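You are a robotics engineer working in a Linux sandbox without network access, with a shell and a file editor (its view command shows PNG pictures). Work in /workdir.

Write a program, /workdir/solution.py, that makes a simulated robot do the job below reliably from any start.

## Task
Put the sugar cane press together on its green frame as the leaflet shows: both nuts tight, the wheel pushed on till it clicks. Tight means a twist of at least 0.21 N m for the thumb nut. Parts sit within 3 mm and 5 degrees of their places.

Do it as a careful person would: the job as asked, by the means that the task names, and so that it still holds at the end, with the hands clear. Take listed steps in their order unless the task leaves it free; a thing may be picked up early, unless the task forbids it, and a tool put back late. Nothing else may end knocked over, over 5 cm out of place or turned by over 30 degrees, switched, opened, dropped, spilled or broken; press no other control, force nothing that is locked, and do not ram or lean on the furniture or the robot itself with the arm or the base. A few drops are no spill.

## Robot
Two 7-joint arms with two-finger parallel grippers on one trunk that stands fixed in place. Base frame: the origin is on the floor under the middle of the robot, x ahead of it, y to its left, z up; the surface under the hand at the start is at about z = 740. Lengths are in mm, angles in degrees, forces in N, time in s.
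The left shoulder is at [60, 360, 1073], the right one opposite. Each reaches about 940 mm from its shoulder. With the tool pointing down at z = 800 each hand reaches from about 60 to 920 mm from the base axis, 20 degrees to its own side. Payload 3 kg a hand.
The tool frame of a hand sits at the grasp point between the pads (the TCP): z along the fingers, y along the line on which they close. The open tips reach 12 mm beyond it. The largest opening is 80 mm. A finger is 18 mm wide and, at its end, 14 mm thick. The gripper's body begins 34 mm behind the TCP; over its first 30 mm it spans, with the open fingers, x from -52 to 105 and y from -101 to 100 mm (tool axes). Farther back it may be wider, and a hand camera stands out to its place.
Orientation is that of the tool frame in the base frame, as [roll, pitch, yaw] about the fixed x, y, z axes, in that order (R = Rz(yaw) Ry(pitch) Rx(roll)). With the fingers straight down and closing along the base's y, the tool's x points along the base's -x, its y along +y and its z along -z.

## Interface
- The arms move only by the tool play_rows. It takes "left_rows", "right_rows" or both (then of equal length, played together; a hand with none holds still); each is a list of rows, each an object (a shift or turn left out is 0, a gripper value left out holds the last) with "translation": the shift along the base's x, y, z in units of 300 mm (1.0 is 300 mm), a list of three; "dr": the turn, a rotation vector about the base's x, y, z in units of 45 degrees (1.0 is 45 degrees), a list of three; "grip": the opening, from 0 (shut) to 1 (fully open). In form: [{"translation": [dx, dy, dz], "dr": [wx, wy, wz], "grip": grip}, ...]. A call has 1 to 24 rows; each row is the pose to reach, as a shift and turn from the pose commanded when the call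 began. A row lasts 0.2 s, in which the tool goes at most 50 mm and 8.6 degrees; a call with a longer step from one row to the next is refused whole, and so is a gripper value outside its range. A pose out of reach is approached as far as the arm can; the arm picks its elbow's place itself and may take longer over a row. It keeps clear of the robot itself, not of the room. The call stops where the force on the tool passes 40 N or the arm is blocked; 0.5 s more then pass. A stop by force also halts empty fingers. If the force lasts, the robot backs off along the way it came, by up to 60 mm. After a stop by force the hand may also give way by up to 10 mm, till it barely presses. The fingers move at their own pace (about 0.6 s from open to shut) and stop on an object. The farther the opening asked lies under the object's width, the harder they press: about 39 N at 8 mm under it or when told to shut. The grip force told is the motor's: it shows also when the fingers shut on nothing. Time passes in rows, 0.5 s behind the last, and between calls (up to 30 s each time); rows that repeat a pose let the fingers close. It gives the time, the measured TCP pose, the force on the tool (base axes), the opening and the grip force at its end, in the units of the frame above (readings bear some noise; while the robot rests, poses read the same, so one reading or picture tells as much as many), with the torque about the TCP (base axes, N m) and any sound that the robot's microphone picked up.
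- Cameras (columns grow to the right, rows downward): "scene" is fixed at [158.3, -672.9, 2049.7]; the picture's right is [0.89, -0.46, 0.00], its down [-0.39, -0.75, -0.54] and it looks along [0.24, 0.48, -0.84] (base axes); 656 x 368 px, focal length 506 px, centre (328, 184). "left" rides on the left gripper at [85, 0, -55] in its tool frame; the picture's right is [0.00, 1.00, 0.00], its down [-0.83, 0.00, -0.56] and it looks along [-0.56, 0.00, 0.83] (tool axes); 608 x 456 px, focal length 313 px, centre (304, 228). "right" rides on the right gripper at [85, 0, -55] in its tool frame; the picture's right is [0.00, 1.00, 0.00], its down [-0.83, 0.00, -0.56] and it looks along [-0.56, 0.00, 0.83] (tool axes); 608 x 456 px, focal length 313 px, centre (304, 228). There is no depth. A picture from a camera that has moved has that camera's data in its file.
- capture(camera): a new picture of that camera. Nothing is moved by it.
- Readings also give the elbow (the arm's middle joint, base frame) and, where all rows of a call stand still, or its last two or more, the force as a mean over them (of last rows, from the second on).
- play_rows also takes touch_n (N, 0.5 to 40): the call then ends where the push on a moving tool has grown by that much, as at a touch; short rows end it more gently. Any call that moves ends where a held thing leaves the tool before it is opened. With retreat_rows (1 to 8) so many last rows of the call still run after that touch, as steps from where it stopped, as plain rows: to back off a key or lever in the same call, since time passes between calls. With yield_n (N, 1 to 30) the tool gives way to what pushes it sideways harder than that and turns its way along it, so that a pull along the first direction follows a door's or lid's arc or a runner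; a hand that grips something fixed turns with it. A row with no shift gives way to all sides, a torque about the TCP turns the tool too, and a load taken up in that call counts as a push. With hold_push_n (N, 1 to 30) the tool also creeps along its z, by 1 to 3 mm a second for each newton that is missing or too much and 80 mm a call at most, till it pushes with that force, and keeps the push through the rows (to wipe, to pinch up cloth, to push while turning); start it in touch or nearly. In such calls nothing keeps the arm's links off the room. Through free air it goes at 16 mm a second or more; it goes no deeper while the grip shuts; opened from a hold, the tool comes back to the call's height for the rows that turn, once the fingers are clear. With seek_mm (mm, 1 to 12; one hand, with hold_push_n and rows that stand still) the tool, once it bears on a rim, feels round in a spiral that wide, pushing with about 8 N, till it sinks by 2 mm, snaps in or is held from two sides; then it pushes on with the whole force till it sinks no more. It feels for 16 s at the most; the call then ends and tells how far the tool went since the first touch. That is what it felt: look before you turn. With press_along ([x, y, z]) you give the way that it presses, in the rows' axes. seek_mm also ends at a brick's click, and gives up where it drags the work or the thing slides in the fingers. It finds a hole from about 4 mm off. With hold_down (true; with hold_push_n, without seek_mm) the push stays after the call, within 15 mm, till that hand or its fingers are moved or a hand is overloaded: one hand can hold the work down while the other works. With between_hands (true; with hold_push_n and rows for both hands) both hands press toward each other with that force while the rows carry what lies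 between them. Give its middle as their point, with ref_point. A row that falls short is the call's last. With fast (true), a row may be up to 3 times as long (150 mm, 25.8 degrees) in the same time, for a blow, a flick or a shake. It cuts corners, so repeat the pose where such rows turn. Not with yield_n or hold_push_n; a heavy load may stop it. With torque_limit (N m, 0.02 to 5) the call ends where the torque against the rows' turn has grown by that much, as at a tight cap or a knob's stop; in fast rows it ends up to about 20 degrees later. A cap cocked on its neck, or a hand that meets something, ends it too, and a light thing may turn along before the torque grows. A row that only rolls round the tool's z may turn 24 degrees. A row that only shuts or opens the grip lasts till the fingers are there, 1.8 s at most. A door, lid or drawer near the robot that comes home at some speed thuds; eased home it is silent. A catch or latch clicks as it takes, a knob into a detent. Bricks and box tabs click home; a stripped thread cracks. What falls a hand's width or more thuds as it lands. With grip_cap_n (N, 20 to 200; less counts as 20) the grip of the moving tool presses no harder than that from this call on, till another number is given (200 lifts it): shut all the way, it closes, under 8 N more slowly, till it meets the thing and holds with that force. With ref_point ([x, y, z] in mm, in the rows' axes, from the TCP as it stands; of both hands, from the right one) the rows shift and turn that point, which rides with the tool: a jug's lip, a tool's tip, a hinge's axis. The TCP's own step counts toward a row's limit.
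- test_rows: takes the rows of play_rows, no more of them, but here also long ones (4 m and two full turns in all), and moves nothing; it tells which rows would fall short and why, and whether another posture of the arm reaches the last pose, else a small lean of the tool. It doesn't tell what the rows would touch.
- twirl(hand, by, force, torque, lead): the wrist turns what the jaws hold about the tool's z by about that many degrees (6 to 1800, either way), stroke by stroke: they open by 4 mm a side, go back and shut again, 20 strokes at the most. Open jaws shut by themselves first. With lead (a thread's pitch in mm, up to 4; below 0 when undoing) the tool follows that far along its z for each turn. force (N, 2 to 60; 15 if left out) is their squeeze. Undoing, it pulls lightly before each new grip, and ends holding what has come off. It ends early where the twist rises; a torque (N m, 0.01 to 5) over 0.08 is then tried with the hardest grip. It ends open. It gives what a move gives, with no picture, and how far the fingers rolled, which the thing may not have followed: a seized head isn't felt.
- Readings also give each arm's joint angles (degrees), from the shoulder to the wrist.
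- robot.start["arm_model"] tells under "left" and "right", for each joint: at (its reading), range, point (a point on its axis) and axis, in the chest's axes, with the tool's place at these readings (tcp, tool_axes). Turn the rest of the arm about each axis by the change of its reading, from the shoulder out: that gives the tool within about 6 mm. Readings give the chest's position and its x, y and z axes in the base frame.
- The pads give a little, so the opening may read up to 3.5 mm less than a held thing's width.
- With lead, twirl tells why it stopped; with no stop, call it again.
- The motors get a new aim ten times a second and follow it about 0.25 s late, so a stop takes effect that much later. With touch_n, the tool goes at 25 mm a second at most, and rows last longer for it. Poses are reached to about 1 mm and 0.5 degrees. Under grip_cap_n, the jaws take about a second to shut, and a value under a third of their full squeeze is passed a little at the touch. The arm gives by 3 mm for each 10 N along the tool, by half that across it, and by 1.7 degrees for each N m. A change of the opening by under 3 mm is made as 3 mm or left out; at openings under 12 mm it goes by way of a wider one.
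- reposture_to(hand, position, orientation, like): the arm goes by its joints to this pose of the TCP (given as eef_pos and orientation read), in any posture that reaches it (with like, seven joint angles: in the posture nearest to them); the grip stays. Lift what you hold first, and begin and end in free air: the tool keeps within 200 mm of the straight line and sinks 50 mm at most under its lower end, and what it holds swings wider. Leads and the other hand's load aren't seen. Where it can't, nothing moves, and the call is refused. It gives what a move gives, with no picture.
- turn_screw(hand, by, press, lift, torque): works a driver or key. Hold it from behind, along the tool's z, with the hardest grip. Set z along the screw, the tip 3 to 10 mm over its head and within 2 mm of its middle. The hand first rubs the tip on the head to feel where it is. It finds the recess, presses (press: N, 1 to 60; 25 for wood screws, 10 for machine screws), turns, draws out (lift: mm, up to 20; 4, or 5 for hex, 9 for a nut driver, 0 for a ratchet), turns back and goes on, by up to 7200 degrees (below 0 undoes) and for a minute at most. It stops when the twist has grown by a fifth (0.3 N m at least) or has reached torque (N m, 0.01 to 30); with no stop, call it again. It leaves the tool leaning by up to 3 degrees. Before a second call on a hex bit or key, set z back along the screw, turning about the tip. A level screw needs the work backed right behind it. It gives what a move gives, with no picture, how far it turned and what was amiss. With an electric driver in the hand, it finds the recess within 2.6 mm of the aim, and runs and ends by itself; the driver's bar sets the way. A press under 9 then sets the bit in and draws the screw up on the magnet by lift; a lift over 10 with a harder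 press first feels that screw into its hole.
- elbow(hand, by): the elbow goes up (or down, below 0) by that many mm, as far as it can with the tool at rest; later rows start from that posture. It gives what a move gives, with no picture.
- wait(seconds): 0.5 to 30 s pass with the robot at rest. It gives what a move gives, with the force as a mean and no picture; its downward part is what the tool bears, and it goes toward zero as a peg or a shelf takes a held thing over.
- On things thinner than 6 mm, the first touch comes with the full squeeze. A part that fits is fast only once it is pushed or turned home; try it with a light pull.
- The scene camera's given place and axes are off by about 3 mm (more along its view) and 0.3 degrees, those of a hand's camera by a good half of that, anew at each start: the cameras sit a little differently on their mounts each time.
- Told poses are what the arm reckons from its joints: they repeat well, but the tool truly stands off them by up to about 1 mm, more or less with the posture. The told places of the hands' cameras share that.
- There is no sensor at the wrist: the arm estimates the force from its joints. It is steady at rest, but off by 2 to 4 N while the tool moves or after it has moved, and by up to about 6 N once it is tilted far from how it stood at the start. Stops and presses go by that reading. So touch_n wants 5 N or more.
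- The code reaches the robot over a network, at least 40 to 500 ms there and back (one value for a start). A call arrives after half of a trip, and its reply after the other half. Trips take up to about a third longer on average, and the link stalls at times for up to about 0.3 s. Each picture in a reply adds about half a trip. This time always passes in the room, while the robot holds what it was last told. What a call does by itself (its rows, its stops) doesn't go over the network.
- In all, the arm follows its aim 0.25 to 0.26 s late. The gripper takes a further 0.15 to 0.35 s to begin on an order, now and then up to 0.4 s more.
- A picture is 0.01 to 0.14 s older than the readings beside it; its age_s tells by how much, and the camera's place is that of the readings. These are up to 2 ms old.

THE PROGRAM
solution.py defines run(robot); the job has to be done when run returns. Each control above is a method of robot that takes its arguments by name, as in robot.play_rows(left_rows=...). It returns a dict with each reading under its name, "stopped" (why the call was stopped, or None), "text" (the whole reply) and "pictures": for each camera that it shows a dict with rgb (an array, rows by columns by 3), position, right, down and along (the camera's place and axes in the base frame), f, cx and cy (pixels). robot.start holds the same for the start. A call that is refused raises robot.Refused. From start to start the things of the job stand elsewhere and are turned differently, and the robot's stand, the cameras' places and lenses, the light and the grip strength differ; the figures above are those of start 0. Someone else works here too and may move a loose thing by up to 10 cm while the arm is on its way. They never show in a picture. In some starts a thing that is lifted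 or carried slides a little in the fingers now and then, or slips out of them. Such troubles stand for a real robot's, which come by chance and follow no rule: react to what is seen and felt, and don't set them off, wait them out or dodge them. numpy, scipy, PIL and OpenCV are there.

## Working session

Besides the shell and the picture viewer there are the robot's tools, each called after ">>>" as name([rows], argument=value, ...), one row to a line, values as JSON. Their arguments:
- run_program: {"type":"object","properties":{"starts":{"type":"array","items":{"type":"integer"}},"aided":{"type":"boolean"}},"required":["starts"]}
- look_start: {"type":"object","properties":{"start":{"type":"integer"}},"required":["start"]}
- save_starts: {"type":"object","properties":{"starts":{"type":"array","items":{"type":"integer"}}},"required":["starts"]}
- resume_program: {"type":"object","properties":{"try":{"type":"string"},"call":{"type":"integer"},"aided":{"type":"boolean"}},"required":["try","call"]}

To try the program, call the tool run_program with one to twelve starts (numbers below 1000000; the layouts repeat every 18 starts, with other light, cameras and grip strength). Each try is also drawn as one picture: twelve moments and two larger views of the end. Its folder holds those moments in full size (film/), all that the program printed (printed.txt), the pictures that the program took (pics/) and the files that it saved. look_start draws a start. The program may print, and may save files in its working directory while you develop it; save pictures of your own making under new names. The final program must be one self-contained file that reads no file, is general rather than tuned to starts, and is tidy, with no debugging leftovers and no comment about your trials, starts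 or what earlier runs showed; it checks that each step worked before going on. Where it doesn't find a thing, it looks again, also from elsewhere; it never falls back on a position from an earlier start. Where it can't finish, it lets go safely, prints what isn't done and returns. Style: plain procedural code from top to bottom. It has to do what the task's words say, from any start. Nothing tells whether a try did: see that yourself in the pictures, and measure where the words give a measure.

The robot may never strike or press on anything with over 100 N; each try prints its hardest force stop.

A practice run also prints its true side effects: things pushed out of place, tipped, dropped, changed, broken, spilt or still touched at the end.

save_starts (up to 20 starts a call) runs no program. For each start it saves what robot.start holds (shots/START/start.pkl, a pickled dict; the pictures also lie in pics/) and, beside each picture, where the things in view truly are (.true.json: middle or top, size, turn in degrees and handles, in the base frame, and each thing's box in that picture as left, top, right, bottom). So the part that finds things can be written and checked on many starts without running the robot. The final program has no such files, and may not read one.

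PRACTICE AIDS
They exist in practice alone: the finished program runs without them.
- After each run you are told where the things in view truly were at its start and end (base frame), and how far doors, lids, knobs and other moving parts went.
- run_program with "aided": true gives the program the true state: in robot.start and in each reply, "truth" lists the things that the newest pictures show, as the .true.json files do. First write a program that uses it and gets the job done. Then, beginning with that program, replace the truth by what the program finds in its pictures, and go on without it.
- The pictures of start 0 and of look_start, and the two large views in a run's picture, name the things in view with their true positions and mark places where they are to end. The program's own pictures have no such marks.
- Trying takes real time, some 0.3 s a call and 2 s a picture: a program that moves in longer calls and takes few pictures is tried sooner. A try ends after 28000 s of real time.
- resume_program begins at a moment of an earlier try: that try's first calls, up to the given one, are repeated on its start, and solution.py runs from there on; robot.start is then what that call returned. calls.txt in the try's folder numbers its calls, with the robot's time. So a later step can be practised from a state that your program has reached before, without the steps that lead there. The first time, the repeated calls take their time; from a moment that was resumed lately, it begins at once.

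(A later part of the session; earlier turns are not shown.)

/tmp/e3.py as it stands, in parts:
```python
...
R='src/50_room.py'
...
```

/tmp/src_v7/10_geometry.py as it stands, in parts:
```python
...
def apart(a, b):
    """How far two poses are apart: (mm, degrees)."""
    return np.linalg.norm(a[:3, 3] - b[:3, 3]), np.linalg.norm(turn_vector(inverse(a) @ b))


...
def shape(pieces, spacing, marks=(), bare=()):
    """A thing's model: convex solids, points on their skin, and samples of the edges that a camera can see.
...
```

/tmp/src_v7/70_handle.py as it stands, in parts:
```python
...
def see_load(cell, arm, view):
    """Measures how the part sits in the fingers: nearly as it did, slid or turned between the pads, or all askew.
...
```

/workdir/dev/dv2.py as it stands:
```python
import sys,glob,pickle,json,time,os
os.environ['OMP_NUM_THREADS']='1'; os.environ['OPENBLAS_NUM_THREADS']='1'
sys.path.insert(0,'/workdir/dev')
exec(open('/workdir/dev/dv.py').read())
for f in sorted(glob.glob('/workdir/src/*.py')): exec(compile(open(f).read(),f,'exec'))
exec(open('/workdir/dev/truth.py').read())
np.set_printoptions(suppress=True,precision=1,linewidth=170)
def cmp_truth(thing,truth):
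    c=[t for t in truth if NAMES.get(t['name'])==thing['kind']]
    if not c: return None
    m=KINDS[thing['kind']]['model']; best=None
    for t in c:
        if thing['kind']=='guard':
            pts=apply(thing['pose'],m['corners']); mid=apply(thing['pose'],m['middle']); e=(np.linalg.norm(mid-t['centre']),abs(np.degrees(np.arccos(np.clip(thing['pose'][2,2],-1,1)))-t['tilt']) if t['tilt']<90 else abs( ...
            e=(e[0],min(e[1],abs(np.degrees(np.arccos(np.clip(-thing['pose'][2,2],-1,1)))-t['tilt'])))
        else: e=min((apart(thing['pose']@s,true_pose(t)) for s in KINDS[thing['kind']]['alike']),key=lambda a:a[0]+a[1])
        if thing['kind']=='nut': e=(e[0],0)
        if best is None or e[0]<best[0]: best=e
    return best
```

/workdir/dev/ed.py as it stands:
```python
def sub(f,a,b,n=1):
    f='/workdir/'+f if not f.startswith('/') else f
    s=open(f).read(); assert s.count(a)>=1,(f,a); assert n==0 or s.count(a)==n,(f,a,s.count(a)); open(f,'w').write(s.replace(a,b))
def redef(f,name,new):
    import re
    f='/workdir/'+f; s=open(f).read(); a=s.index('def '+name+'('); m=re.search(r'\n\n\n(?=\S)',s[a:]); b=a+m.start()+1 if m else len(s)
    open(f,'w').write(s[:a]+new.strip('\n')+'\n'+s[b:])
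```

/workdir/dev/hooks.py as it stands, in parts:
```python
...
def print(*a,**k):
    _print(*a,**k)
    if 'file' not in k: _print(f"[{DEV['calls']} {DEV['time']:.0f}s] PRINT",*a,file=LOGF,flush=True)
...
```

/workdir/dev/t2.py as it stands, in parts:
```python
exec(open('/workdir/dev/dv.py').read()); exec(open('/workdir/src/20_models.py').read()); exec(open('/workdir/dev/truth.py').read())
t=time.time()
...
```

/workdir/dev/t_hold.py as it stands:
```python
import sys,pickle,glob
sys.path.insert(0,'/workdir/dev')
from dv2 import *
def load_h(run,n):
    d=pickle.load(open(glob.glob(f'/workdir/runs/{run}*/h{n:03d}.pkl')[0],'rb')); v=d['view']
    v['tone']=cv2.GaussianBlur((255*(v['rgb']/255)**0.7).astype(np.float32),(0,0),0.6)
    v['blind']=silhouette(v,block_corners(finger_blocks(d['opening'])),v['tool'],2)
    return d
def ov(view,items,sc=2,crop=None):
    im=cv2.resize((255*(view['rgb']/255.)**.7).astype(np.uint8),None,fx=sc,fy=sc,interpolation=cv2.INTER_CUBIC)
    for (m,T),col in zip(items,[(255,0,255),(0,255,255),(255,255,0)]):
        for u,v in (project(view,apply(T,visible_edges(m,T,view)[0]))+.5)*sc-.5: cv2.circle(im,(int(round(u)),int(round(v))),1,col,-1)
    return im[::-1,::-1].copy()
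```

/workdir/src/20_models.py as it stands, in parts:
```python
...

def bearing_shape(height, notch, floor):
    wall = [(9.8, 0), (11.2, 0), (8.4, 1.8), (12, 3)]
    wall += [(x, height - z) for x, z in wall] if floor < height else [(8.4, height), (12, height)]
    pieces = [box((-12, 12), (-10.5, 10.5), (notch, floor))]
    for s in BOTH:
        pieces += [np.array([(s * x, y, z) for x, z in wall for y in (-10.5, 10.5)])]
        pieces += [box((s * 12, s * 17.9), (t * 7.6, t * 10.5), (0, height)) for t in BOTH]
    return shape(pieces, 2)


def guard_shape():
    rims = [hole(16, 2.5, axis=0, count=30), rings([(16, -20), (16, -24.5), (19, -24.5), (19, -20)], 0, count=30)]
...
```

```bash
cd /workdir && python - <<'EOF'
exec(open('dev/ed.py').read())
sub('src/20_models.py','''    return shape(pieces, 2)


def guard''','''    model = shape(pieces, 2)
    level = model["edges"][np.abs(model["edges"][:, 5]) < 0.5]
    return dict(model, edges=np.vstack([model["edges"], level, level]))


def guard''')
sub('src/20_models.py','''def bearing_shape(height, notch, floor):
''','''def bearing_shape(height, notch, floor):
    """Its level edges count threefold: they alone show how it is tipped between the pads."""
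''')
EOF
cat > dev/t_seq.py <<'EOF'
# sequential see_load over logged hold pictures; compares the estimated tilt with the logged true tilt
exec(open('/workdir/dev/t_hold.py').read())
import re,os
import dv2; dv2.LOGFIT=lambda *a: R.append(a[4])
kind=sys.argv[1]; errs=[]
for run in sorted(sum([glob.glob('/workdir/runs/'+g) for g in sys.argv[2:]],[])):
    hold=None; out=[]
    for l in open(run+'/log.txt'):
        if 'PLAN' in l or 'again' in l: hold=None
        m=re.match(r'\[(\d+) .*hold '+kind+r' .*true\[(.*)\] tilt(\d+)',l)
        if not m or not os.path.exists(f'{run}/h{int(m[1]):03d}.pkl'): continue
        d=load_h(run.split('/')[-1],int(m[1])); v=d['view']
        if hold is None or apart(hold,d['hold'])[1]>30: hold=d['hold']; out.append('|')
        things=d['things']; th=min([t for t in things if t['kind']==d['kind']],key=lambda t:np.linalg.norm(t['pose'][:3,3]-(v['tool']@d['hold'])[:3,3]))
        arm=dict(load=th,hold=hold); R=[]; see_load(dict(things=things),arm,v); hold=arm['hold']
        t=np.degrees(np.arccos(min(1,abs((v['tool']@hold)[2,2])))); T=int(m[3]); T=min(T,180-T)
        told=np.degrees(np.arccos(min(1,abs(d['pose'][2,2]))))
        errs.append((abs(t-T),abs(told-T))); out.append(f'{t:.1f}/{T}'+('!' if abs(t-T)>1.5 else ''))
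    print(run.split('/')[-1],' '.join(out),flush=True)
e=np.array(errs); print('mean new/old',e.mean(0),'>1.5:',(e>1.5).sum(0),len(e))
EOF
time python dev/t_seq.py 'bronze bearing' '026*' '024*'
```

```text
024_start56 | 0.9/0 0.1/1 0.6/0 | 0.2/0 0.9/1 0.3/0 0.2/0
024_start57 | 0.7/0 0.6/0 0.6/0 0.3/1 0.6/0 | 0.2/0 0.5/1 0.3/0 0.5/0
024_start63 | 0.2/0 0.1/0 0.4/0 0.6/1 | 0.7/0 0.3/1 0.7/1 1.0/1
024_start70 | 0.9/0 1.0/0 0.2/1 0.3/1 | 0.2/0 0.3/0 0.4/0 0.3/0
024_start71 | 0.8/0 0.5/1 | 0.7/0 1.2/0 1.9/1 2.3/2 | 0.5/0 0.8/0 3.7/3 3.7/3
024_start72 | 0.6/0 0.2/1 0.2/1 0.5/0 | 0.5/0 0.3/0 0.7/1 0.7/1
026_start71 | 0.5/0 2.0/2 | 0.9/0 0.9/1 3.2/4 2.8/4 3.0/4 3.4/4 2.6/3 | 0.9/0 0.6/1 0.1/0 0.2/0
026_start80 | 0.2/0 0.4/0 0.8/0 | 0.2/0 0.4/0 0.4/0 0.8/1
026_start82 | 0.8/0 0.7/0 0.2/1 0.2/1 | 0.5/0 0.4/0 0.6/0 0.6/0 0.9/1
026_start83 | 0.6/0 | 87.4/90! 0.9/2 | 0.4/0 0.3/1 3.7/4 3.7/4 | 1.3/0 0.8/1 0.7/1 0.2/0 0.6/1
026_start84 | 0.1/0 3.7/4 5.2/4 5.1/4 5.3/4 4.8/4 5.0/4 4.6/4 3.9/3 4.5/4 4.4/4 | 0.6/0 0.2/0 0.2/0 0.2/0 0.6/0 | 0.2/0 0.6/1 0.7/1 0.6/1 0.7/1
026_start87 | 0.5/0 0.7/1 2.9/4 3.3/4 3.3/4 | 0.4/0 0.4/0 0.7/0 0.4/0
mean new/old [0.5 1.2] >1.5: [ 1 30] 121
real	4m6.757s
user	4m5.395s
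sys	0m0.421s
```

```bash
cd /workdir && cat dev/t_survey.py dev/t_search.py && (timeout 550 python dev/t_seq.py 'nylon bearing' '026*' > /tmp/o1.txt 2>&1 & timeout 550 python dev/t_survey.py 026_start71 026_start80 026_start82 026_start83 026_start84 026_start87 024_start70 024_start56 > /tmp/o2.txt 2>&1; wait); cat /tmp/o1.txt /tmp/o2.txt
```

```text
exec(open('/workdir/dev/dv2.py').read())
def pic(f):
    d=json.load(open(f[:-4]+'.json')); d['rgb']=cv2.imread(f)[:,:,::-1].copy(); return d
def survey_views(run):
    d=glob.glob(f'/workdir/runs/{run}*')[0]; fs=[f for f in sorted(glob.glob(d+'/pics/*.png')) if 'scene' not in f]
    me={h:find_mount_error([pic(f'{d}/pics/000_{h}.png')]) for h in HANDS}
    return [make_view(pic(f),80,me[f.split('_')[-1][:-4]]) for f in fs[2:7]]
FOUND=[]
def LOGFIT(cell,tag,thing,pose,share,view,arm=None): FOUND.append((thing['kind'],round(share,2)))
def offline_survey(run):
    views=survey_views(run)
    cell=dict(keep_free=[],arms={},things=[],fallen=set(),table=dict(z=740.0, low=(200, -520), high=(900, 520)))
    found=search(['frame'],views[:1],[],dict(cell['table'],low=(200,-350),high=(900,350)))
    cell["frame"] = dict(found[0], seated=True); cell.update(things=[cell["frame"]], lost=dict(cell["frame"], kind=None)); set_frame(cell, found[0]["pose"])
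    set_frame(cell, fit(KINDS["frame"]["model"], found[0]["pose"], views, np.array([8, 8, 8, 0.1, 0.1, 3]))[0])
    return cell,views
if __name__=='__main__':
    for run in sys.argv[1:]:
        FOUND.clear(); cell,views=offline_survey(run); t0=time.time(); take_stock(cell,views)
        print(run,len(FOUND),'missing',missing(cell,[n for g in LOOK_ALIKES for n in g]),'leaflet',[m for k,m in FOUND if k=='leaflet'],'low',[(k,m) for k,m in FOUND if m<.5],f'{time.time()-t0:.0f}s',flush=True)
exec(open('/workdir/dev/dv2.py').read())
GROUPS=[['leaflet'],['wheel','guard'],['top plate'],['pan','strainer'],['plain roller','drive roller'],['rest','stand'],['bronze bearing']*2+['nut']*2,['nylon bearing']*2]
for i in map(int,sys.argv[1:]):
    d=load_survey(i); t0=time.time(); truth={}
    err={h:find_mount_error([d['start']['pictures'][h],d[s]['pic']]) for h,s in (('left','s3'),('right','s0'))}
    views=[make_view(d[f's{s}']['pic'],80,err[d[f's{s}']['hand']]) for s in range(5)]
    for s in range(5):
        for t in d[f's{s}']['truth']: truth[t['name'],tuple(t['centre'])]=t
    truth=list(truth.values())
    table=dict(z=740,low=(200,-350),high=(900,350))
    known=search(['frame'],views[:1],[],table)
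    if not known: print(i,'NO FRAME'); continue
    F,sh=fit(KINDS['frame']['model'],known[0]['pose'],views,np.array([5,5,3,.1,.1,3])); known[0]['pose']=F
    table=dict(z=F[2,3],low=F[:2,3]+(-270,-590),high=F[:2,3]+(445,605))
    out=f'{i} {err["left"][:3,3]}{err["right"][:3,3]} F{F[:3,3]} {heading(F):.1f} {sh:.2f} |'
    for g in GROUPS:
        f=search(g,views,known,table); known+=f
        if len(f)<len(g): out+=f' MISSING{[n for n in set(g) if g.count(n)>[a["kind"] for a in f].count(n)]}'
        for a in f:
            e=cmp_truth(a,truth); out+=f' {a["kind"][:3]}{a["merit"]*100:.0f}'+(f'!({e[0]:.0f},{e[1]:.0f})' if e and (e[0]>4 or e[1]>4) else '')
    print(out,f'{time.time()-t0:.0f}s',flush=True)
    pickle.dump(known,open(f'/workdir/dev/known{i}.pkl','wb'))
026_start71 | 1.0/0 1.5/1 0.9/1 0.9/1 0.2/0 0.5/1 | 0.8/0 2.6/3 0.5/1 0.9/1
026_start80 | 0.9/0 1.2/0 0.6/1 0.6/1 | 0.2/0 0.3/0 0.1/0 0.1/0
026_start82 | 1.1/0 1.3/0 0.2/1 0.2/1 | 0.2/0 0.5/0 0.3/1 0.3/1
026_start83 | 0.2/0 0.3/1 0.3/1 | 0.2/0 0.6/1 0.1/0 0.1/0
026_start84 | 0.3/0 0.9/0 | 0.5/0 2.9/4 1.8/2 1.8/2 0.5/1 | 0.1/0 0.6/0 0.6/0 0.2/1
026_start87 | 0.5/0 0.6/0 0.4/0 0.2/1 0.4/0 0.2/1 | 0.2/0 0.3/0 0.3/0 0.4/0
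mean new/old [0.5 0.6] >1.5: [0 3] 54
026_start71 16 missing [] leaflet [np.float64(0.85)] low [] 36s
026_start80 16 missing [] leaflet [np.float64(0.82)] low [('strainer', np.float64(0.49)), ('drive roller', np.float64(0.4))] 33s
026_start82 16 missing [] leaflet [np.float64(0.77)] low [] 36s
026_start83 16 missing [] leaflet [np.float64(0.82)] low [('plain roller', np.float64(0.48))] 30s
026_start84 16 missing [] leaflet [np.float64(0.73)] low [('plain roller', np.float64(0.4))] 25s
026_start87 16 missing [] leaflet [np.float64(0.79)] low [('drive roller', np.float64(0.45))] 32s
024_start70 16 missing [] leaflet [np.float64(0.75)] low [('drive roller', np.float64(0.4))] 31s
024_start56 16 missing [] leaflet [np.float64(0.74)] low [('drive roller', np.float64(0.44))] 32s
```

```bash
cd /workdir && cat src/60_moves.py src/90_run.py; cat dev/build.py dev/sm.sh
```

```text
# ---------------------------------------------------------------- moving the robot

class Setback(Exception):
    """A step went wrong: the robot has to look again and make a new plan."""


def told_pose(reply, hand):
    pose = shift(*reply[hand + "_eef_pos"])
    pose[:3, :3] = Rotation.from_euler("xyz", reply[hand + "_orientation"], degrees=True).as_matrix()
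    return pose


def command(cell, arm, control, **arguments):
    """Calls one of the robot's controls and notes the arm's readings. Losing a load is a setback."""
    try:
        reply = getattr(cell["robot"], control)(**arguments)
    except cell["robot"].Refused as refusal:
        raise Setback(f"the robot refused a move: {refusal}")
    LOGCALL(cell, arm, control, arguments, reply)  #dbg
    hand = arm["hand"]
    cell["clicks"] += any(sound in reply["text"] for sound in ("snap", "click"))
    arm.update(posture=np.array(reply[hand + "_joint angles"]), opening=reply[hand + "_gripper_width"], now=told_pose(reply, hand))
    if arm["load"]:
        arm["load"]["pose"] = arm["now"] @ arm["hold"]
    for holder in cell["arms"].values():
        if holder["load"] and reply[holder["hand"] + "_gripper_width"] < 1:
            lose_load(cell, holder)
    if arm["load"] and "left the" in (reply["stopped"] or ""):
        lose_load(cell, arm)
    return reply


def lose_load(cell, arm):
    thing, arm["load"] = arm["load"], None
    LOGLOST(cell, arm, thing)  #dbg
    cell["fallen"].add(thing["kind"])
    lose(cell, thing, "is out of the fingers")


def lose(cell, thing, how):
    """Notes that a part has to be looked for, which is a setback."""
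    forget(cell, thing)
    cell["lost"] = thing
    raise Setback(f"the {thing['kind']} {how}")


def forget(cell, thing):
    cell["things"] = [other for other in cell["things"] if other is not thing]


def slide(cell, arm, goal, step=20.0, **options):
    """Moves the tool straight to the goal, by about so many mm a row, easing in and out. Gives why it stopped short, if it did."""
    way, spin = goal[:3, 3] - arm["now"][:3, 3], turn_vector(goal @ inverse(arm["now"]))
    count = min(24, int(max(np.linalg.norm(way) / step, np.linalg.norm(spin) / 4)) + 1)
    rows = [dict(translation=list(way * part / 300), dr=list(spin * part / 45))
            for part in np.sin(np.linspace(0, np.pi / 2, count + 1)[1:]) ** 2]
    stopped = command(cell, arm, "play_rows", **{arm["hand"] + "_rows": rows}, **options)["stopped"]
    if not stopped and "yield_n" not in options:
        arm["now"] = goal
    return stopped


def creep(cell, arm, goal, step=5.0, touch=7.0):
    """Slides to the goal through what should be free air. At a touch it goes back, which is a setback."""
    begin = arm["now"]
    if slide(cell, arm, goal, step, touch_n=touch) and apart(arm["now"], goal)[0] > 1.5:
        LOG("touched", apply(inverse(goal), arm["now"][:3, 3]))  #dbg
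        slide(cell, arm, begin)
        raise Setback("the hand touched something on its way")


def set_jaws(cell, arm, opening):
    command(cell, arm, "play_rows", **{arm["hand"] + "_rows": [dict(grip=float(np.clip(opening / 80, 0, 1)))]})


def swing(cell, arm, posture, halvings=2):
    """Takes the arm to the posture by its joints."""
    tool = arm_chain(arm, posture[None])[2][0]
    angles = Rotation.from_matrix(tool[:3, :3]).as_euler("xyz", degrees=True)
    load = arm["load"]
    try:
        reply = command(cell, arm, "reposture_to", hand=arm["hand"], position=list(tool[:3, 3]), orientation=list(angles), like=list(posture))
    except Setback:
        if not halvings or arm["load"] is not load:
            raise
        for part in ((arm["posture"] + posture) / 2, posture):
            swing(cell, arm, part, halvings - 1)
        return
    if reply["stopped"]:
        slide(cell, arm, shift(z=60) @ arm["now"], 5, touch_n=7)
        raise Setback(f"the arm was stopped: {reply['stopped']}")


def travel(cell, arm, goal):
    """Takes the arm to the posture by a way that is clear; if there is none from here, from higher up.
    Where there is little room at either end, the hand creeps out and in."""
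    if np.abs(goal - arm["posture"]).max() < 2:
        return
    first, last = way_out(cell, arm, arm["posture"]), way_out(cell, arm, goal)
    if first is not arm["posture"]:
        LOG("way out", arm_chain(arm, first[None])[2][0, :3, 3] - arm["now"][:3, 3])  #dbg
        creep(cell, arm, arm_chain(arm, first[None])[2][0])
    postures = route(cell, arm, last)
    if not postures and arm["now"][2, 3] < cell["table"]["z"] + 300:
        creep(cell, arm, shift(z=100) @ arm["now"])
        postures = route(cell, arm, last)
    if not postures:
        raise Setback("there is no clear way for the arm")
    for posture in postures:
        swing(cell, arm, posture)
    if last is not goal:
        LOG("way in", arm_chain(arm, goal[None])[2][0, :3, 3] - arm["now"][:3, 3])  #dbg
        creep(cell, arm, arm_chain(arm, goal[None])[2][0])


def make_way_for(cell, arm):
    idle = other_arm(cell, arm)
    travel(cell, idle, idle["home"])


# ---------------------------------------------------------------- the job

ATTEMPTS = 14


def set_up(robot):
    start = robot.start
    cell = dict(robot=robot, arms={}, things=[], fallen=set(), clicks=0, doubts=[], keep_free=[],
                table=dict(z=740.0, low=(200, -520), high=(900, 520)))
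    for hand, (x, y) in zip(HANDS, ((380, 470), (380, -380))):
        arm = cell["arms"][hand] = read_arm(start, hand)
        arm.update(posture=np.array(start[hand + "_joint angles"]), opening=start[hand + "_gripper_width"], now=told_pose(start, hand),
                   load=None, failures=[], mount_error=find_mount_error([start["pictures"][hand]]))
        arm["home"] = solve_arm(arm, (shift(x, y, 1300) @ DOWN)[None], arm["posture"][None])[0][0]
    return cell


def carry_out(cell, plan, seat=None):
    """Picks a part up and seats it or puts it aside. Grips that fail with the part still at hand are shunned after that."""
    LOGPLAN(cell, plan)  #dbg
    try:
        pick_up(cell, plan["pick"])
        if "meeting" in plan:
            hand_over(cell, plan)
        if "aside" in plan:
            put_aside(cell, plan["put"])
        else:
            fit_in(cell, plan["put"], seat)
    except Setback:
        for station in [] if cell["lost"]["kind"] else [plan["pick"], plan["put"]]:
            station["arm"]["failures"].append((station["thing"]["kind"], station["grip"]["number"]))
        raise


def clear_the_way(cell, name):
    """Moves parts of later steps that lie badly to a free place, while they can be got at."""
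    for thing in loose_things(cell, set(PARTS) - {name}):
        if "lies_badly" not in thing:
            thing["lies_badly"] = lies_badly(cell, thing)
        plan = thing["lies_badly"] and park_plan(cell, thing)
        if plan:
            carry_out(cell, plan)


def put_down(cell, arm):
    """Puts the held part on a free place; if there is none within reach, straight down."""
    put = held_plan(cell, arm)
    if put:
        return put_aside(cell, put)
    thing = arm["load"]
    slide(cell, arm, shift(z=cell["table"]["z"] - arm["now"][2, 3]) @ arm["now"], 5, touch_n=5)
    let_go(cell, arm, arm["opening"] + 14, 50)
    cell["fallen"].add(thing["kind"])
    lose(cell, thing, "had to be set down where it was")


def try_step(cell, name, seat, attempt):
    """One try at getting a part into its seat, from whatever state the last try has left."""
    for arm in cell["arms"].values():
        if arm["load"]:
            make_way_for(cell, arm)
            put = arm["load"]["kind"] == name and arm["in_sight"] and attempt % 3 and held_plan(cell, arm, seat)
            if put:
                return fit_in(cell, put, seat)
            put_down(cell, arm)
    if cell["lost"]["kind"] or not loose_things(cell, [name]):
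        look_for(cell, cell["lost"]["kind"] or name, attempt)
    for thing in loose_things(cell, {name} - {"nut", "wheel"}):
        if any(close(thing["pose"], cell["frame"]["pose"] @ seat @ same) for same in KINDS[name]["alike"]):
            return thing.update(seated=True)
    clear_the_way(cell, name)
    things = loose_things(cell, [name])
    if not things:
        raise Setback(f"the {name} is not to be seen")
    things = [thing for thing in things if thing["fallen"]] or things
    plan = seat_plan(cell, things, seat)
    righting = things[0]["fallen"] and (not plan or "meeting" in plan) and name != "guard" and park_plan(cell, things[0], 1)
    if plan and not righting:
        return carry_out(cell, plan, seat)
    plan = righting or freeing_plan(cell, things[0], seat)
    if not plan:
        lose(cell, things[0], "is out of reach")
    carry_out(cell, plan)
    raise Setback(f"the {name} could not be fitted from where it lay")


def do_step(cell, name, seat):
    for attempt in range(ATTEMPTS):
        try:
            try_step(cell, name, seat, attempt)
            return True
        except Exception as setback:
            LOGTRACE(setback)  #dbg
            print(f"Setback: {setback}.")
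    return False


def rest_arms(cell):
    """Puts down what the hands still hold, and takes them clear."""
    for arm in arms_in_turn(cell) * 2:
        try:
            if arm["load"]:
                put_down(cell, arm)
            travel(cell, arm, arm["home"])
        except Setback as setback:
            print(f"Setback: {setback}.")


def run(robot):
    cell, steps = set_up(robot), list(STEPS)
    try:
        survey(cell)
        while steps and do_step(cell, *steps[0]):
            steps.pop(0)
    except Setback as setback:
        print(f"Setback: {setback}.")
    rest_arms(cell)
    for doubt in cell["doubts"]:
        print(f"Not sure: {doubt}.")
    print("Not done: " + ", ".join(name for name, _ in steps) + "." if steps else "All parts of the press are in their places.")
import sys,glob
src=''.join(open(f).read() for f in sorted(glob.glob('/workdir/src/*.py')))
if sys.argv[1:]==['final']: src=''.join(l for l in src.splitlines(True) if not l.rstrip().endswith('#dbg'))
else:
    src+=open('/workdir/dev/hooks.py').read()
    for extra in sys.argv[1:]: src+='\n'+(open(extra).read() if extra.endswith('.py') else extra)+'\n'
compile(src,'solution.py','exec'); open('/workdir/solution.py','w').write(src); print(len(src.splitlines()),'lines')
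#!/bin/bash
# sm.sh RUN : short summary of what went other than planned
for d in /workdir/runs/$1*; do echo "== $(basename $d)"; awk '/PLAN/{p=$0; next} /PRINT|LOST|RUMM|touched|refused|fast False|DROP|thud|crack|short +([4-9]|[1-9][0-9])|blocked|passed/{if(p!=""){print p; p=""} print}' $d/log.txt | sed -e 's/; the commanded pose.*\] F/ F/; s/stopped in //; s/play_rows //; s/PRINT Setback: //; s/ o[0-9]* b[0-9]*//g; s/ cpu[0-9]*//' | cut -c1-${2:-120}; done
```

```bash
cd /workdir && python dev/build.py
```

```text
2060 lines
```

>>> run_program(starts=[91,94,95,96,97,103], aided=false)

```text
start 91: the program ran to its end; ended at 1161 s after 482 calls; force stops 0; side effects: none; picture: runs/027_start91/film.png
truly, at the start (base frame, mm): juice pan middle [392.0, 219.0, 755.0], turned -15.0 degrees; strainer middle [379.0, 431.0, 758.0], turned 124.0 degrees; plain roller middle [553.0, 274.0, 776.0], turned -91.0 degrees; drive roller middle [631.0, 260.0, 776.0], turned -91.0 degrees; bronze bearing middle [662.0, 45.0, 764.0], turned 91.0 degrees; nylon bearing middle [571.0, -146.0, 755.0], turned 155.0 degrees; bronze bearing middle [317.0, -72.0, 764.0], turned -11.0 degrees; nylon bearing middle [331.0, -146.0, 755.0], turned 97.0 degrees; finger guard middle [677.0, -186.0, 753.0], turned 89.0 degrees; top plate middle [311.0, -362.0, 754.0], turned -97.0 degrees; thumb nut middle [609.0, 96.0, 748.0], turned 175.0 degrees; thumb nut middle [313.0, -17.0, 748.0], turned 77.0 degrees; hand wheel middle [468.0, -347.0, 772.0], turned -60.0 degrees; guard stand middle [605.0, -287.0, 754.0], turned -92.0 degrees; roller rest middle [591.0, 257.0, 759.0], turned -91.0 degrees
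truly, at the end (base frame, mm): juice pan middle [479.0, -9.0, 767.0], turned -90.0 degrees; strainer middle [479.0, -10.0, 774.0], turned 90.0 degrees; plain roller middle [515.0, 6.0, 825.0], turned -180.0 degrees; drive roller middle [516.0, -5.0, 877.0], turned -180.0 degrees; bronze bearing middle [515.0, 54.0, 851.0], turned -90.0 degrees; nylon bearing middle [515.0, -73.0, 890.0], turned 90.0 degrees; bronze bearing middle [515.0, -74.0, 851.0], turned 90.0 degrees; nylon bearing middle [515.0, 54.0, 890.0], turned -90.0 degrees; finger guard middle [461.0, -10.0, 852.0], turned -90.0 degrees; top plate middle [515.0, -10.0, 919.0], turned -90.0 degrees; thumb nut middle [489.0, 53.0, 921.0], turned -173.0 degrees; thumb nut middle [541.0, -73.0, 921.0], turned 89.0 degrees; hand wheel middle [516.0, -126.0, 874.0], turned 1.0 degrees
Setback: the nut is out of the fingers.
Setback: the strainer is not where it was.
All parts of the press are in their places.

start 94: the program ran to its end; ended at 1268 s after 458 calls; force stops 0; side effects: none; picture: runs/027_start94/film.png
truly, at the start (base frame, mm): juice pan middle [412.0, 177.0, 755.0], turned -97.0 degrees; strainer middle [421.0, 394.0, 758.0], turned 100.0 degrees; plain roller middle [581.0, 295.0, 776.0], turned -84.0 degrees; drive roller middle [659.0, 289.0, 776.0], turned -84.0 degrees; bronze bearing middle [585.0, -245.0, 764.0], turned -86.0 degrees; nylon bearing middle [367.0, -109.0, 755.0], turned -82.0 degrees; bronze bearing middle [429.0, -216.0, 764.0], turned -4.0 degrees; nylon bearing middle [381.0, 46.0, 755.0], turned 9.0 degrees; finger guard middle [660.0, -240.0, 753.0], turned -88.0 degrees; top plate middle [363.0, -359.0, 754.0], turned -87.0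 degrees; thumb nut middle [363.0, -18.0, 748.0], turned 168.0 degrees; thumb nut middle [593.0, 141.0, 748.0], turned -115.0 degrees; hand wheel middle [511.0, -385.0, 772.0], turned -72.0 degrees
truly, at the end (base frame, mm): juice pan middle [530.0, -10.0, 767.0], turned -90.0 degrees; strainer middle [530.0, -9.0, 774.0], turned 90.0 degrees; plain roller middle [565.0, 6.0, 825.0], turned 180.0 degrees; drive roller middle [566.0, -5.0, 877.0], turned 176.0 degrees; bronze bearing middle [565.0, 54.0, 851.0], turned -90.0 degrees; nylon bearing middle [565.0, -74.0, 890.0], turned -90.0 degrees; bronze bearing middle [565.0, -74.0, 851.0], turned 90.0 degrees; nylon bearing middle [565.0, 54.0, 890.0], turned -90.0 degrees; finger guard middle [511.0, -11.0, 852.0], turned -90.0 degrees; top plate middle [566.0, -11.0, 919.0], turned -90.0 degrees; thumb nut middle [591.0, -73.0, 921.0], turned 116.0 degrees; thumb nut middle [539.0, 53.0, 921.0], turned -21.0 degrees; hand wheel middle [565.0, -126.0, 874.0], turned 2.0 degrees
All parts of the press are in their places.

start 95: the program ran to its end; ended at 1162 s after 459 calls; force stops 0; side effects: none; picture: runs/027_start95/film.png
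truly, at the start (base frame, mm): juice pan middle [420.0, 91.0, 755.0], turned 80.0 degrees; strainer middle [393.0, 272.0, 758.0], turned -120.0 degrees; plain roller middle [551.0, 170.0, 776.0], turned -85.0 degrees; drive roller middle [630.0, 164.0, 776.0], turned -85.0 degrees; bronze bearing middle [634.0, -302.0, 764.0], turned -149.0 degrees; nylon bearing middle [329.0, -67.0, 755.0], turned -133.0 degrees; bronze bearing middle [547.0, -282.0, 764.0], turned 90.0 degrees; nylon bearing middle [349.0, -174.0, 755.0], turned 92.0 degrees; finger guard middle [789.0, -504.0, 753.0], turned 73.0 degrees; top plate middle [315.0, -411.0, 754.0], turned -96.0 degrees; thumb nut middle [312.0, -9.0, 748.0], turned -50.0 degrees; thumb nut middle [319.0, -293.0, 748.0], turned 3.0 degrees; hand wheel middle [473.0, -451.0, 772.0], turned -48.0 degrees
truly, at the end (base frame, mm): juice pan middle [479.0, -109.0, 767.0], turned 90.0 degrees; strainer middle [479.0, -110.0, 774.0], turned -90.0 degrees; plain roller middle [515.0, -95.0, 825.0], turned 180.0 degrees; drive roller middle [515.0, -105.0, 877.0], turned 1.0 degrees; bronze bearing middle [515.0, -174.0, 851.0], turned -90.0 degrees; nylon bearing middle [515.0, -47.0, 890.0], turned -90.0 degrees; bronze bearing middle [515.0, -46.0, 851.0], turned 90.0 degrees; nylon bearing middle [515.0, -173.0, 890.0], turned 90.0 degrees; finger guard middle [461.0, -111.0, 852.0], turned -90.0 degrees; top plate middle [514.0, -111.0, 919.0], turned -90.0 degrees; thumb nut middle [489.0, -47.0, 921.0], turned -102.0 degrees; thumb nut middle [541.0, -173.0, 921.0], turned -19.0 degrees; hand wheel middle [516.0, -226.0, 874.0], turned 7.0 degrees
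Setback: the top plate is not where it was.
All parts of the press are in their places.

start 96: the program ran to its end; ended at 1293 s after 497 calls; force stops 0; side effects: none; picture: runs/027_start96/film.png
truly, at the start (base frame, mm): juice pan middle [338.0, 119.0, 755.0], turned 42.0 degrees; strainer middle [336.0, 380.0, 758.0], turned -73.0 degrees; plain roller middle [467.0, 261.0, 776.0], turned -90.0 degrees; drive roller middle [545.0, 248.0, 776.0], turned -90.0 degrees; bronze bearing middle [440.0, -225.0, 764.0], turned -9.0 degrees; nylon bearing middle [630.0, -231.0, 755.0], turned 121.0 degrees; bronze bearing middle [625.0, -68.0, 764.0], turned -94.0 degrees; nylon bearing middle [294.0, -116.0, 755.0], turned -122.0 degrees; finger guard middle [696.0, -501.0, 772.0], turned 110.0 degrees; top plate middle [322.0, -383.0, 754.0], turned -92.0 degrees; thumb nut middle [375.0, -81.0, 748.0], turned 94.0 degrees; thumb nut middle [571.0, -204.0, 748.0], turned 132.0 degrees; hand wheel middle [452.0, -367.0, 772.0], turned -81.0 degrees; leaflet middle [795.0, -77.0, 873.0], turned -82.0 degrees; roller rest middle [506.0, 245.0, 759.0], turned -90.0 degrees
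truly, at the end (base frame, mm): juice pan middle [479.0, -61.0, 767.0], turned 90.0 degrees; strainer middle [480.0, -60.0, 774.0], turned -90.0 degrees; plain roller middle [515.0, -44.0, 825.0], turned -180.0 degrees; drive roller middle [516.0, -56.0, 877.0], turned -180.0 degrees; bronze bearing middle [515.0, -123.0, 851.0], turned -90.0 degrees; nylon bearing middle [515.0, -123.0, 890.0], turned 90.0 degrees; finger guard middle [462.0, -59.0, 852.0], turned -90.0 degrees; top plate middle [515.0, -59.0, 919.0], turned -90.0 degrees; thumb nut middle [541.0, -123.0, 921.0], turned -161.0 degrees; thumb nut middle [489.0, 3.0, 921.0], turned 108.0 degrees; hand wheel middle [516.0, -176.0, 874.0], turned 0.0 degrees
Setback: the strainer is not where it was.
Setback: the nylon bearing is out of the fingers.
Setback: the guard is out of the fingers.
All parts of the press are in their places.

start 97: the program ran to its end; ended at 1352 s after 520 calls; force stops 0; side effects: none; picture: runs/027_start97/film.png
truly, at the start (base frame, mm): juice pan middle [419.0, 188.0, 755.0], turned -118.0 degrees; strainer middle [439.0, 430.0, 758.0], turned -2.0 degrees; plain roller middle [586.0, 297.0, 776.0], turned -98.0 degrees; drive roller middle [661.0, 273.0, 776.0], turned -98.0 degrees; bronze bearing middle [583.0, 146.0, 764.0], turned -96.0 degrees; nylon bearing middle [602.0, -155.0, 755.0], turned 93.0 degrees; bronze bearing middle [420.0, -80.0, 764.0], turned -118.0 degrees; nylon bearing middle [353.0, 73.0, 755.0], turned 134.0 degrees; finger guard middle [749.0, -152.0, 753.0], turned 120.0 degrees; top plate middle [359.0, -369.0, 754.0], turned -88.0 degrees; thumb nut middle [475.0, -178.0, 748.0], turned 94.0 degrees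; thumb nut middle [339.0, -54.0, 748.0], turned 68.0 degrees; hand wheel middle [540.0, -324.0, 772.0], turned -80.0 degrees; leaflet middle [846.0, 124.0, 873.0], turned -87.0 degrees; guard stand middle [682.0, -216.0, 754.0], turned -87.0 degrees; roller rest middle [622.0, 275.0, 759.0], turned -98.0 degrees
truly, at the end (base frame, mm): juice pan middle [529.0, -10.0, 767.0], turned 90.0 degrees; strainer middle [530.0, -11.0, 774.0], turned -90.0 degrees; plain roller middle [565.0, 7.0, 825.0], turned -180.0 degrees; drive roller middle [565.0, -6.0, 877.0], turned -179.0 degrees; bronze bearing middle [565.0, -73.0, 851.0], turned -90.0 degrees; nylon bearing middle [565.0, -73.0, 890.0], turned 91.0 degrees; finger guard middle [511.0, -11.0, 852.0], turned -90.0 degrees; top plate middle [565.0, -10.0, 919.0], turned -90.0 degrees; thumb nut middle [591.0, -73.0, 921.0], turned 134.0 degrees; thumb nut middle [539.0, 53.0, 921.0], turned 69.0 degrees; hand wheel middle [566.0, -126.0, 874.0], turned 1.0 degrees
Setback: the nylon bearing is not where it was.
Setback: the wheel is out of the fingers.
All parts of the press are in their places.

start 103: the program ran to its end; ended at 1268 s after 522 calls; force stops 0; side effects: none; picture: runs/027_start103/film.png
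truly, at the start (base frame, mm): juice pan middle [438.0, 248.0, 755.0], turned -92.0 degrees; strainer middle [435.0, 450.0, 758.0], turned -133.0 degrees; plain roller middle [565.0, 301.0, 776.0], turned -88.0 degrees; drive roller middle [643.0, 291.0, 776.0], turned -88.0 degrees; bronze bearing middle [340.0, 64.0, 764.0], turned -158.0 degrees; nylon bearing middle [427.0, 149.0, 755.0], turned 128.0 degrees; bronze bearing middle [595.0, -78.0, 764.0], turned 43.0 degrees; nylon bearing middle [506.0, -190.0, 755.0], turned -47.0 degrees; finger guard middle [759.0, -272.0, 755.0], turned -13.0 degrees; top plate middle [309.0, -328.0, 754.0], turned 90.0 degrees; thumb nut middle [552.0, 171.0, 748.0], turned 100.0 degrees; thumb nut middle [633.0, -17.0, 748.0], turned 10.0 degrees; hand wheel middle [501.0, -336.0, 772.0], turned -41.0 degrees; guard stand middle [708.0, -305.0, 754.0], turned -56.0 degrees; roller rest middle [604.0, 286.0, 759.0], turned -88.0 degrees; leaflet middle [810.0, 108.0, 873.0], turned -95.0 degrees
truly, at the end (base frame, mm): juice pan middle [479.0, 39.0, 767.0], turned -90.0 degrees; strainer middle [479.0, 41.0, 774.0], turned 90.0 degrees; plain roller middle [515.0, 56.0, 825.0], turned -180.0 degrees; drive roller middle [515.0, 44.0, 877.0], turned -179.0 degrees; bronze bearing middle [515.0, 104.0, 851.0], turned -90.0 degrees; nylon bearing middle [515.0, 103.0, 890.0], turned -90.0 degrees; bronze bearing middle [515.0, -23.0, 851.0], turned 90.0 degrees; nylon bearing middle [515.0, -23.0, 890.0], turned -90.0 degrees; finger guard middle [462.0, 39.0, 852.0], turned 90.0 degrees; top plate middle [515.0, 40.0, 919.0], turned 90.0 degrees; thumb nut middle [541.0, -23.0, 921.0], turned -157.0 degrees; thumb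 nut middle [489.0, 103.0, 921.0], turned 43.0 degrees; hand wheel middle [516.0, -76.0, 874.0], turned 1.0 degrees
Setback: the wheel is not where it was.
All parts of the press are in their places.
```

```bash
cd /workdir && dev/sm.sh 027 130; grep -h "twirl" runs/027_start91/log.txt | cut -c1-200; cat runs/027_start91/printed.txt | head -20; ls runs/027_start91 | grep -v "^[vhcr][0-9]"
```

```text
== 027_start103
[210 423s] PLAN bronze bearing r#52 c2.2 t0 > r#52 c2.8 t0
[236 469s] short 68.74 [ 1.1  0.5 68.7]
[476 1183s] PLAN wheel r#4 c2.1 t0 > r#4 c2.3 t90
[480 1190s] the wheel is not where it was.
[489 1203s] PLAN wheel r#4 c2.2 t0 > r#4 c2.3 t90
[522 1268s] PRINT All parts of the press are in their places.
== 027_start91
[12 16s] PLAN nut l#13 c4.5 t15 ASIDE l#13 c7.9 t15
[23 64s] LOST nut from pick [49.  68.2 68. ] in frame [143.2 174.1  65.5]
[23 64s] the nut is out of the fingers.
[32 76s] RUMMAGE nut [190.9 182.5  -0.8] up [ 0. -0.  1.] 0.68  7s
[61 142s] PLAN strainer l#7 c3.2 t1 > l#7 c4.4 t18
[68 154s] the strainer is not where it was.
[369 670s] PLAN nut l#1 c3.6 t1 > l#1 c2.5 t0
[397 711s] short 8.04 [0.  1.7 8. ]
[408 882s] PLAN nut r#1 c3.0 t0 > r#1 c2.5 t0
[439 928s] short 5.69 [1.  0.6 5.7]
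[450 1101s] PLAN wheel r#4 c2.3 t0 > r#4 c2.3 t90
[482 1161s] PRINT All parts of the press are in their places.
== 027_start94
[421 1187s] PLAN wheel r#4 c2.1 t0 > r#4 c2.3 t90
[458 1268s] PRINT All parts of the press are in their places.
== 027_start95
[318 618s] PLAN top plate r#2 c4.9 t1 > r#2 c2.1 t0
[322 628s] the top plate is not where it was.
[428 1102s] PLAN wheel r#4 c2.2 t0 > r#4 c2.2 t90
[459 1162s] PRINT All parts of the press are in their places.
== 027_start96
[38 92s] PLAN strainer r#7 c3.8 t0 > r#7 c4.4 t18
[44 104s] the strainer is not where it was.
[201 398s] PLAN nylon bearing r#3 c2.0 t0 > r#3 c4.7 t0
[218 435s]  ! reposture_to right {} stopped (right hand): the held thing left the tool F [0.3, -2.4, 2.0] w 0.0  
[218 435s] LOST nylon bearing from pick [-53.  233.3 212.6] in frame [ 60.6  63.3 211.3]
[218 435s] the nylon bearing is out of the fingers.
[229 453s] RUMMAGE nylon bearing [ 93.6 179.4  10.8] up [-0.   1.  -0.1] 0.56  67s
[306 628s] PLAN guard r#37 c4.5 t17 > r#37 c4.5 t90
[326 663s] LOST guard from pick [-397.4  378.4  147.8] in frame [-218.4  -59.7  167.9]
[326 663s] the guard is out of the fingers.
[337 681s] RUMMAGE guard [-171.5  -89.5   11.8] up [-1.  -0.1 -0. ] 0.82  31s
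[466 1233s] PLAN wheel r#4 c2.5 t0 > r#4 c2.2 t90
[497 1293s] PRINT All parts of the press are in their places.
== 027_start97
[35 91s] PLAN nylon bearing r#52 c2.6 t0 ASIDE r#52 c6.6 t0
[41 122s] the nylon bearing is not where it was.
[464 1223s] PLAN wheel r#4 c2.1 t0 > r#4 c2.3 t90
[477 1251s] LOST wheel from pick [ 6.3 53.7 64. ] in frame [ -16.2 -258.4   64.1]
[477 1251s] the wheel is out of the fingers.
[486 1265s] RUMMAGE wheel [ -24.7 -249.5   -0.7] up [-0. -0.  1.] 0.78  15s
[486 1265s] PLAN wheel r#4 c2.1 t0 > r#4 c2.3 t90
[520 1352s] PRINT All parts of the press are in their places.
[401 779s]  ! twirl left {'by': 1800, 'force': 35, 'torque': 0.4, 'lead': 1.25} None [] F [-0.1, 0.8, -0.1] w 44.2 1040.0 [488.8, 52.8, 934.5]
[403 842s]  ! twirl left {'by': 1800, 'force': 35, 'torque': 0.4, 'lead': 1.25} None [] F [-1.1, 2.2, -0.1] w 44.2 900.0 [488.6, 52.7, 932.6]
[405 880s]  ! twirl left {'by': 1800, 'force': 35, 'torque': 0.4, 'lead': 1.25} the twist at the wrist rose to the torque asked for [] F [0.8, 0.9, -0.1] w 44.2 231.0 [488.6, 53.2, 931.1]
[443 998s]  ! twirl right {'by': 1800, 'force': 35, 'torque': 0.4, 'lead': 1.25} None [] F [1.0, -0.2, 1.3] w 45.0 1090.0 [541.2, -73.3, 936.4]
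[445 1063s]  ! twirl right {'by': 1800, 'force': 35, 'torque': 0.4, 'lead': 1.25} None [] F [1.3, 0.3, -1.3] w 45.1 900.0 [541.4, -74.1, 933.2]
[447 1099s]  ! twirl right {'by': 1800, 'force': 35, 'torque': 0.4, 'lead': 1.25} the twist at the wrist rose to the torque asked for [] F [0.2, -1.0, 0.1] w 44.2 184.0 [541.3, -74.3, 931.7]
Setback: the nut is out of the fingers.
Setback: the strainer is not where it was.
All parts of the press are in their places.
calls.txt
film
film.png
log.txt
pics
printed.txt
solution.py
```

View /workdir/runs/027_start96/film.png

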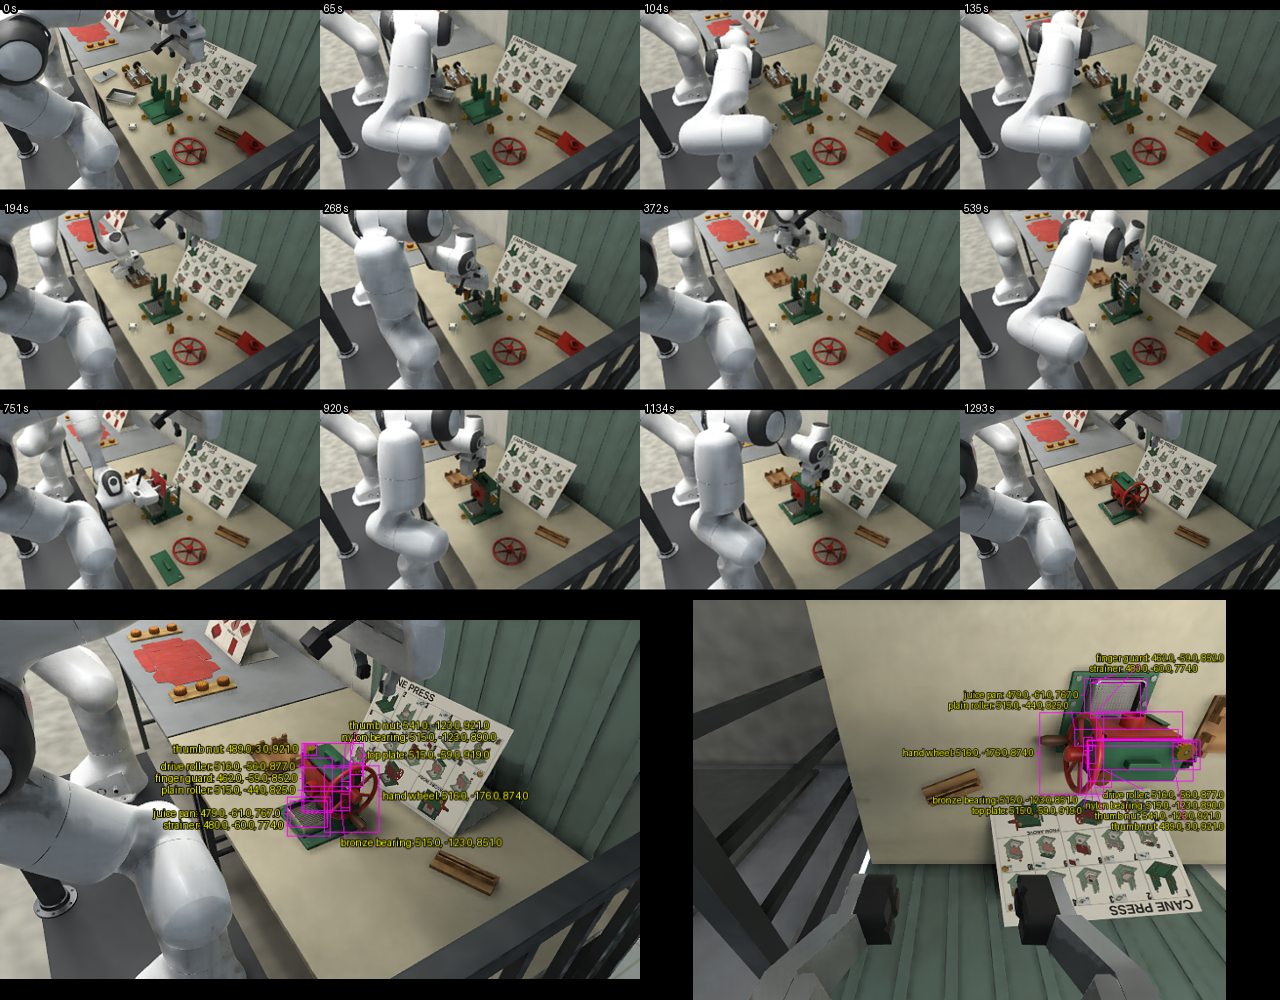

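```bash
cd /workdir && awk '/^\[(21[0-9]|22[0-9]|23[0-9]) /' runs/027_start103/log.txt | cut -c1-150; echo; awk '/^\[(38[0-9]|39[0-9]|400|43[0-9]|44[01]) /' runs/027_start91/log.txt | cut -c1-150
```

```text
[210 423s]    frame [0.1 1.  0.5] [ 0.2 -0.1 -0.1] 0.59
[210 423s]   seat bronze bearing [-0.3 -0.2 -0.  -0.3  0.2  0.1] 0.72 
[210 423s] PLAN bronze bearing r#52 c2.2 o14 b110 t0 > r#52 c2.8 o14 b110 t0 cpu156
[210 423s] way out [ 9.1  0.8 18.3]
[214 432s] way in [  0.    0.2 -20.2]
[216 434s]   again bronze bearing [ 0.8  1.9 -0.8 -0.5 -0.2  0.3] 0.8 
[216 434s]   again bronze bearing [-0.  -0.1 -0.3 -0.2 -0.1  0. ] 0.81 
[218 439s]   again bronze bearing [-0.6 -0.  -0.   0.   0.  -0.3] 0.67 
[218 439s]   again bronze bearing [ 0.4 -0.2  0.6 -0.   0.1  0.2] 0.69 
[222 445s]   hold bronze bearing [ 0. -0.  0.  0.  0.  0.] 0.71 
[222 445s] way out [ 0.3 -9.9 17.5]
[229 455s]   hold bronze bearing [ 0.6  0.  -0.2  0.1 -0.8 -0.1] 0.72 
[229 455s]    frame [0.6 1.6 0.5] [0.4 0.  0.1] 0.67
[231 458s]   hold bronze bearing [-0. -0.  0. -0.  0.  0.] 0.72 
[231 458s]    frame [0.7 1.5 0.3] [0.4 0.  0.2] 0.65
[234 463s]   hold bronze bearing [-0. -0.  0. -0. -0.  0.] 0.71 
[234 463s]    frame [0.7 1.5 0.3] [0.4 0.  0.2] 0.64
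[236 469s]  ! play_rows right {'touch_n': 7} stopped in row 8 (right hand): the force on the tool changed by as much as was asked; the commanded pose 
[236 469s] short 68.74 [ 1.1  0.5 68.7]
[237 475s] short -1.16 [-0.1 -0.1 -1.2]
[237 475s] fast True

[388 697s]   hold nut [ 1.4  0.   2.  -0.   0.1 -0. ] 0.56 
[388 697s]    frame [-0.1 -0.1 -0.9] [-0.2  0.  -0.1] 0.61
[390 700s]   hold nut [ 0. -0. -0.  0. -0. -0.] 0.54 
[390 700s]    frame [ 0.1 -0.2 -1. ] [-0.2  0.  -0.1] 0.58
[392 703s]   hold nut [ 0. -0.  0.  0.  0.  0.] 0.53 
[392 703s]    frame [ 0.1 -0.1 -0.8] [-0.2  0.  -0.1] 0.6
[395 707s]   hold nut [-0.  0.  0.  0. -0. -0.] 0.53 
[395 707s]    frame [-0.1  0.  -0.9] [-0.2 -0.  -0.1] 0.57
[397 711s]  ! play_rows left {'touch_n': 7} stopped in row 4 (left hand): the force on the tool changed by as much as was asked; the commanded pose no
[397 711s] short 8.04 [0.  1.7 8. ]
[398 712s]  ! play_rows left {'touch_n': 14, 'yield_n': 4} stopped in row 3 (left hand): the force on the tool changed by as much as was asked; the co
[398 712s] short 0.74 [-0.   0.5  0.7]
[430 914s]   hold nut [ 0. -0. -0. -0. -0. -0.] 0.51 
[430 914s]    frame [ 0.2 -0.3 -0.7] [ 0.1 -0.   0.1] 0.6
[432 917s]   hold nut [-0. -0.  0.  0. -0.  0.] 0.52 
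[432 917s]    frame [ 0.1 -0.  -1. ] [ 0.1  0.1 -0. ] 0.56
[434 919s]   hold nut [-0.1  0.  -0.2  0.   0.2 -0. ] 0.6 
[434 919s]    frame [ 0.2 -0.1 -0.9] [ 0.1  0.  -0. ] 0.57
[437 924s]   hold nut [-0. -0. -0. -0. -0. -0.] 0.6 
[437 924s]    frame [ 0.2 -0.3 -1. ] [ 0.1 -0.   0.1] 0.58
[439 928s]  ! play_rows right {'touch_n': 7} stopped in row 5 (right hand): the force on the tool changed by as much as was asked; the commanded pose 
[439 928s] short 5.69 [1.  0.6 5.7]
[440 929s] short -0.41 [-0.6 -0.7 -0.4]
```

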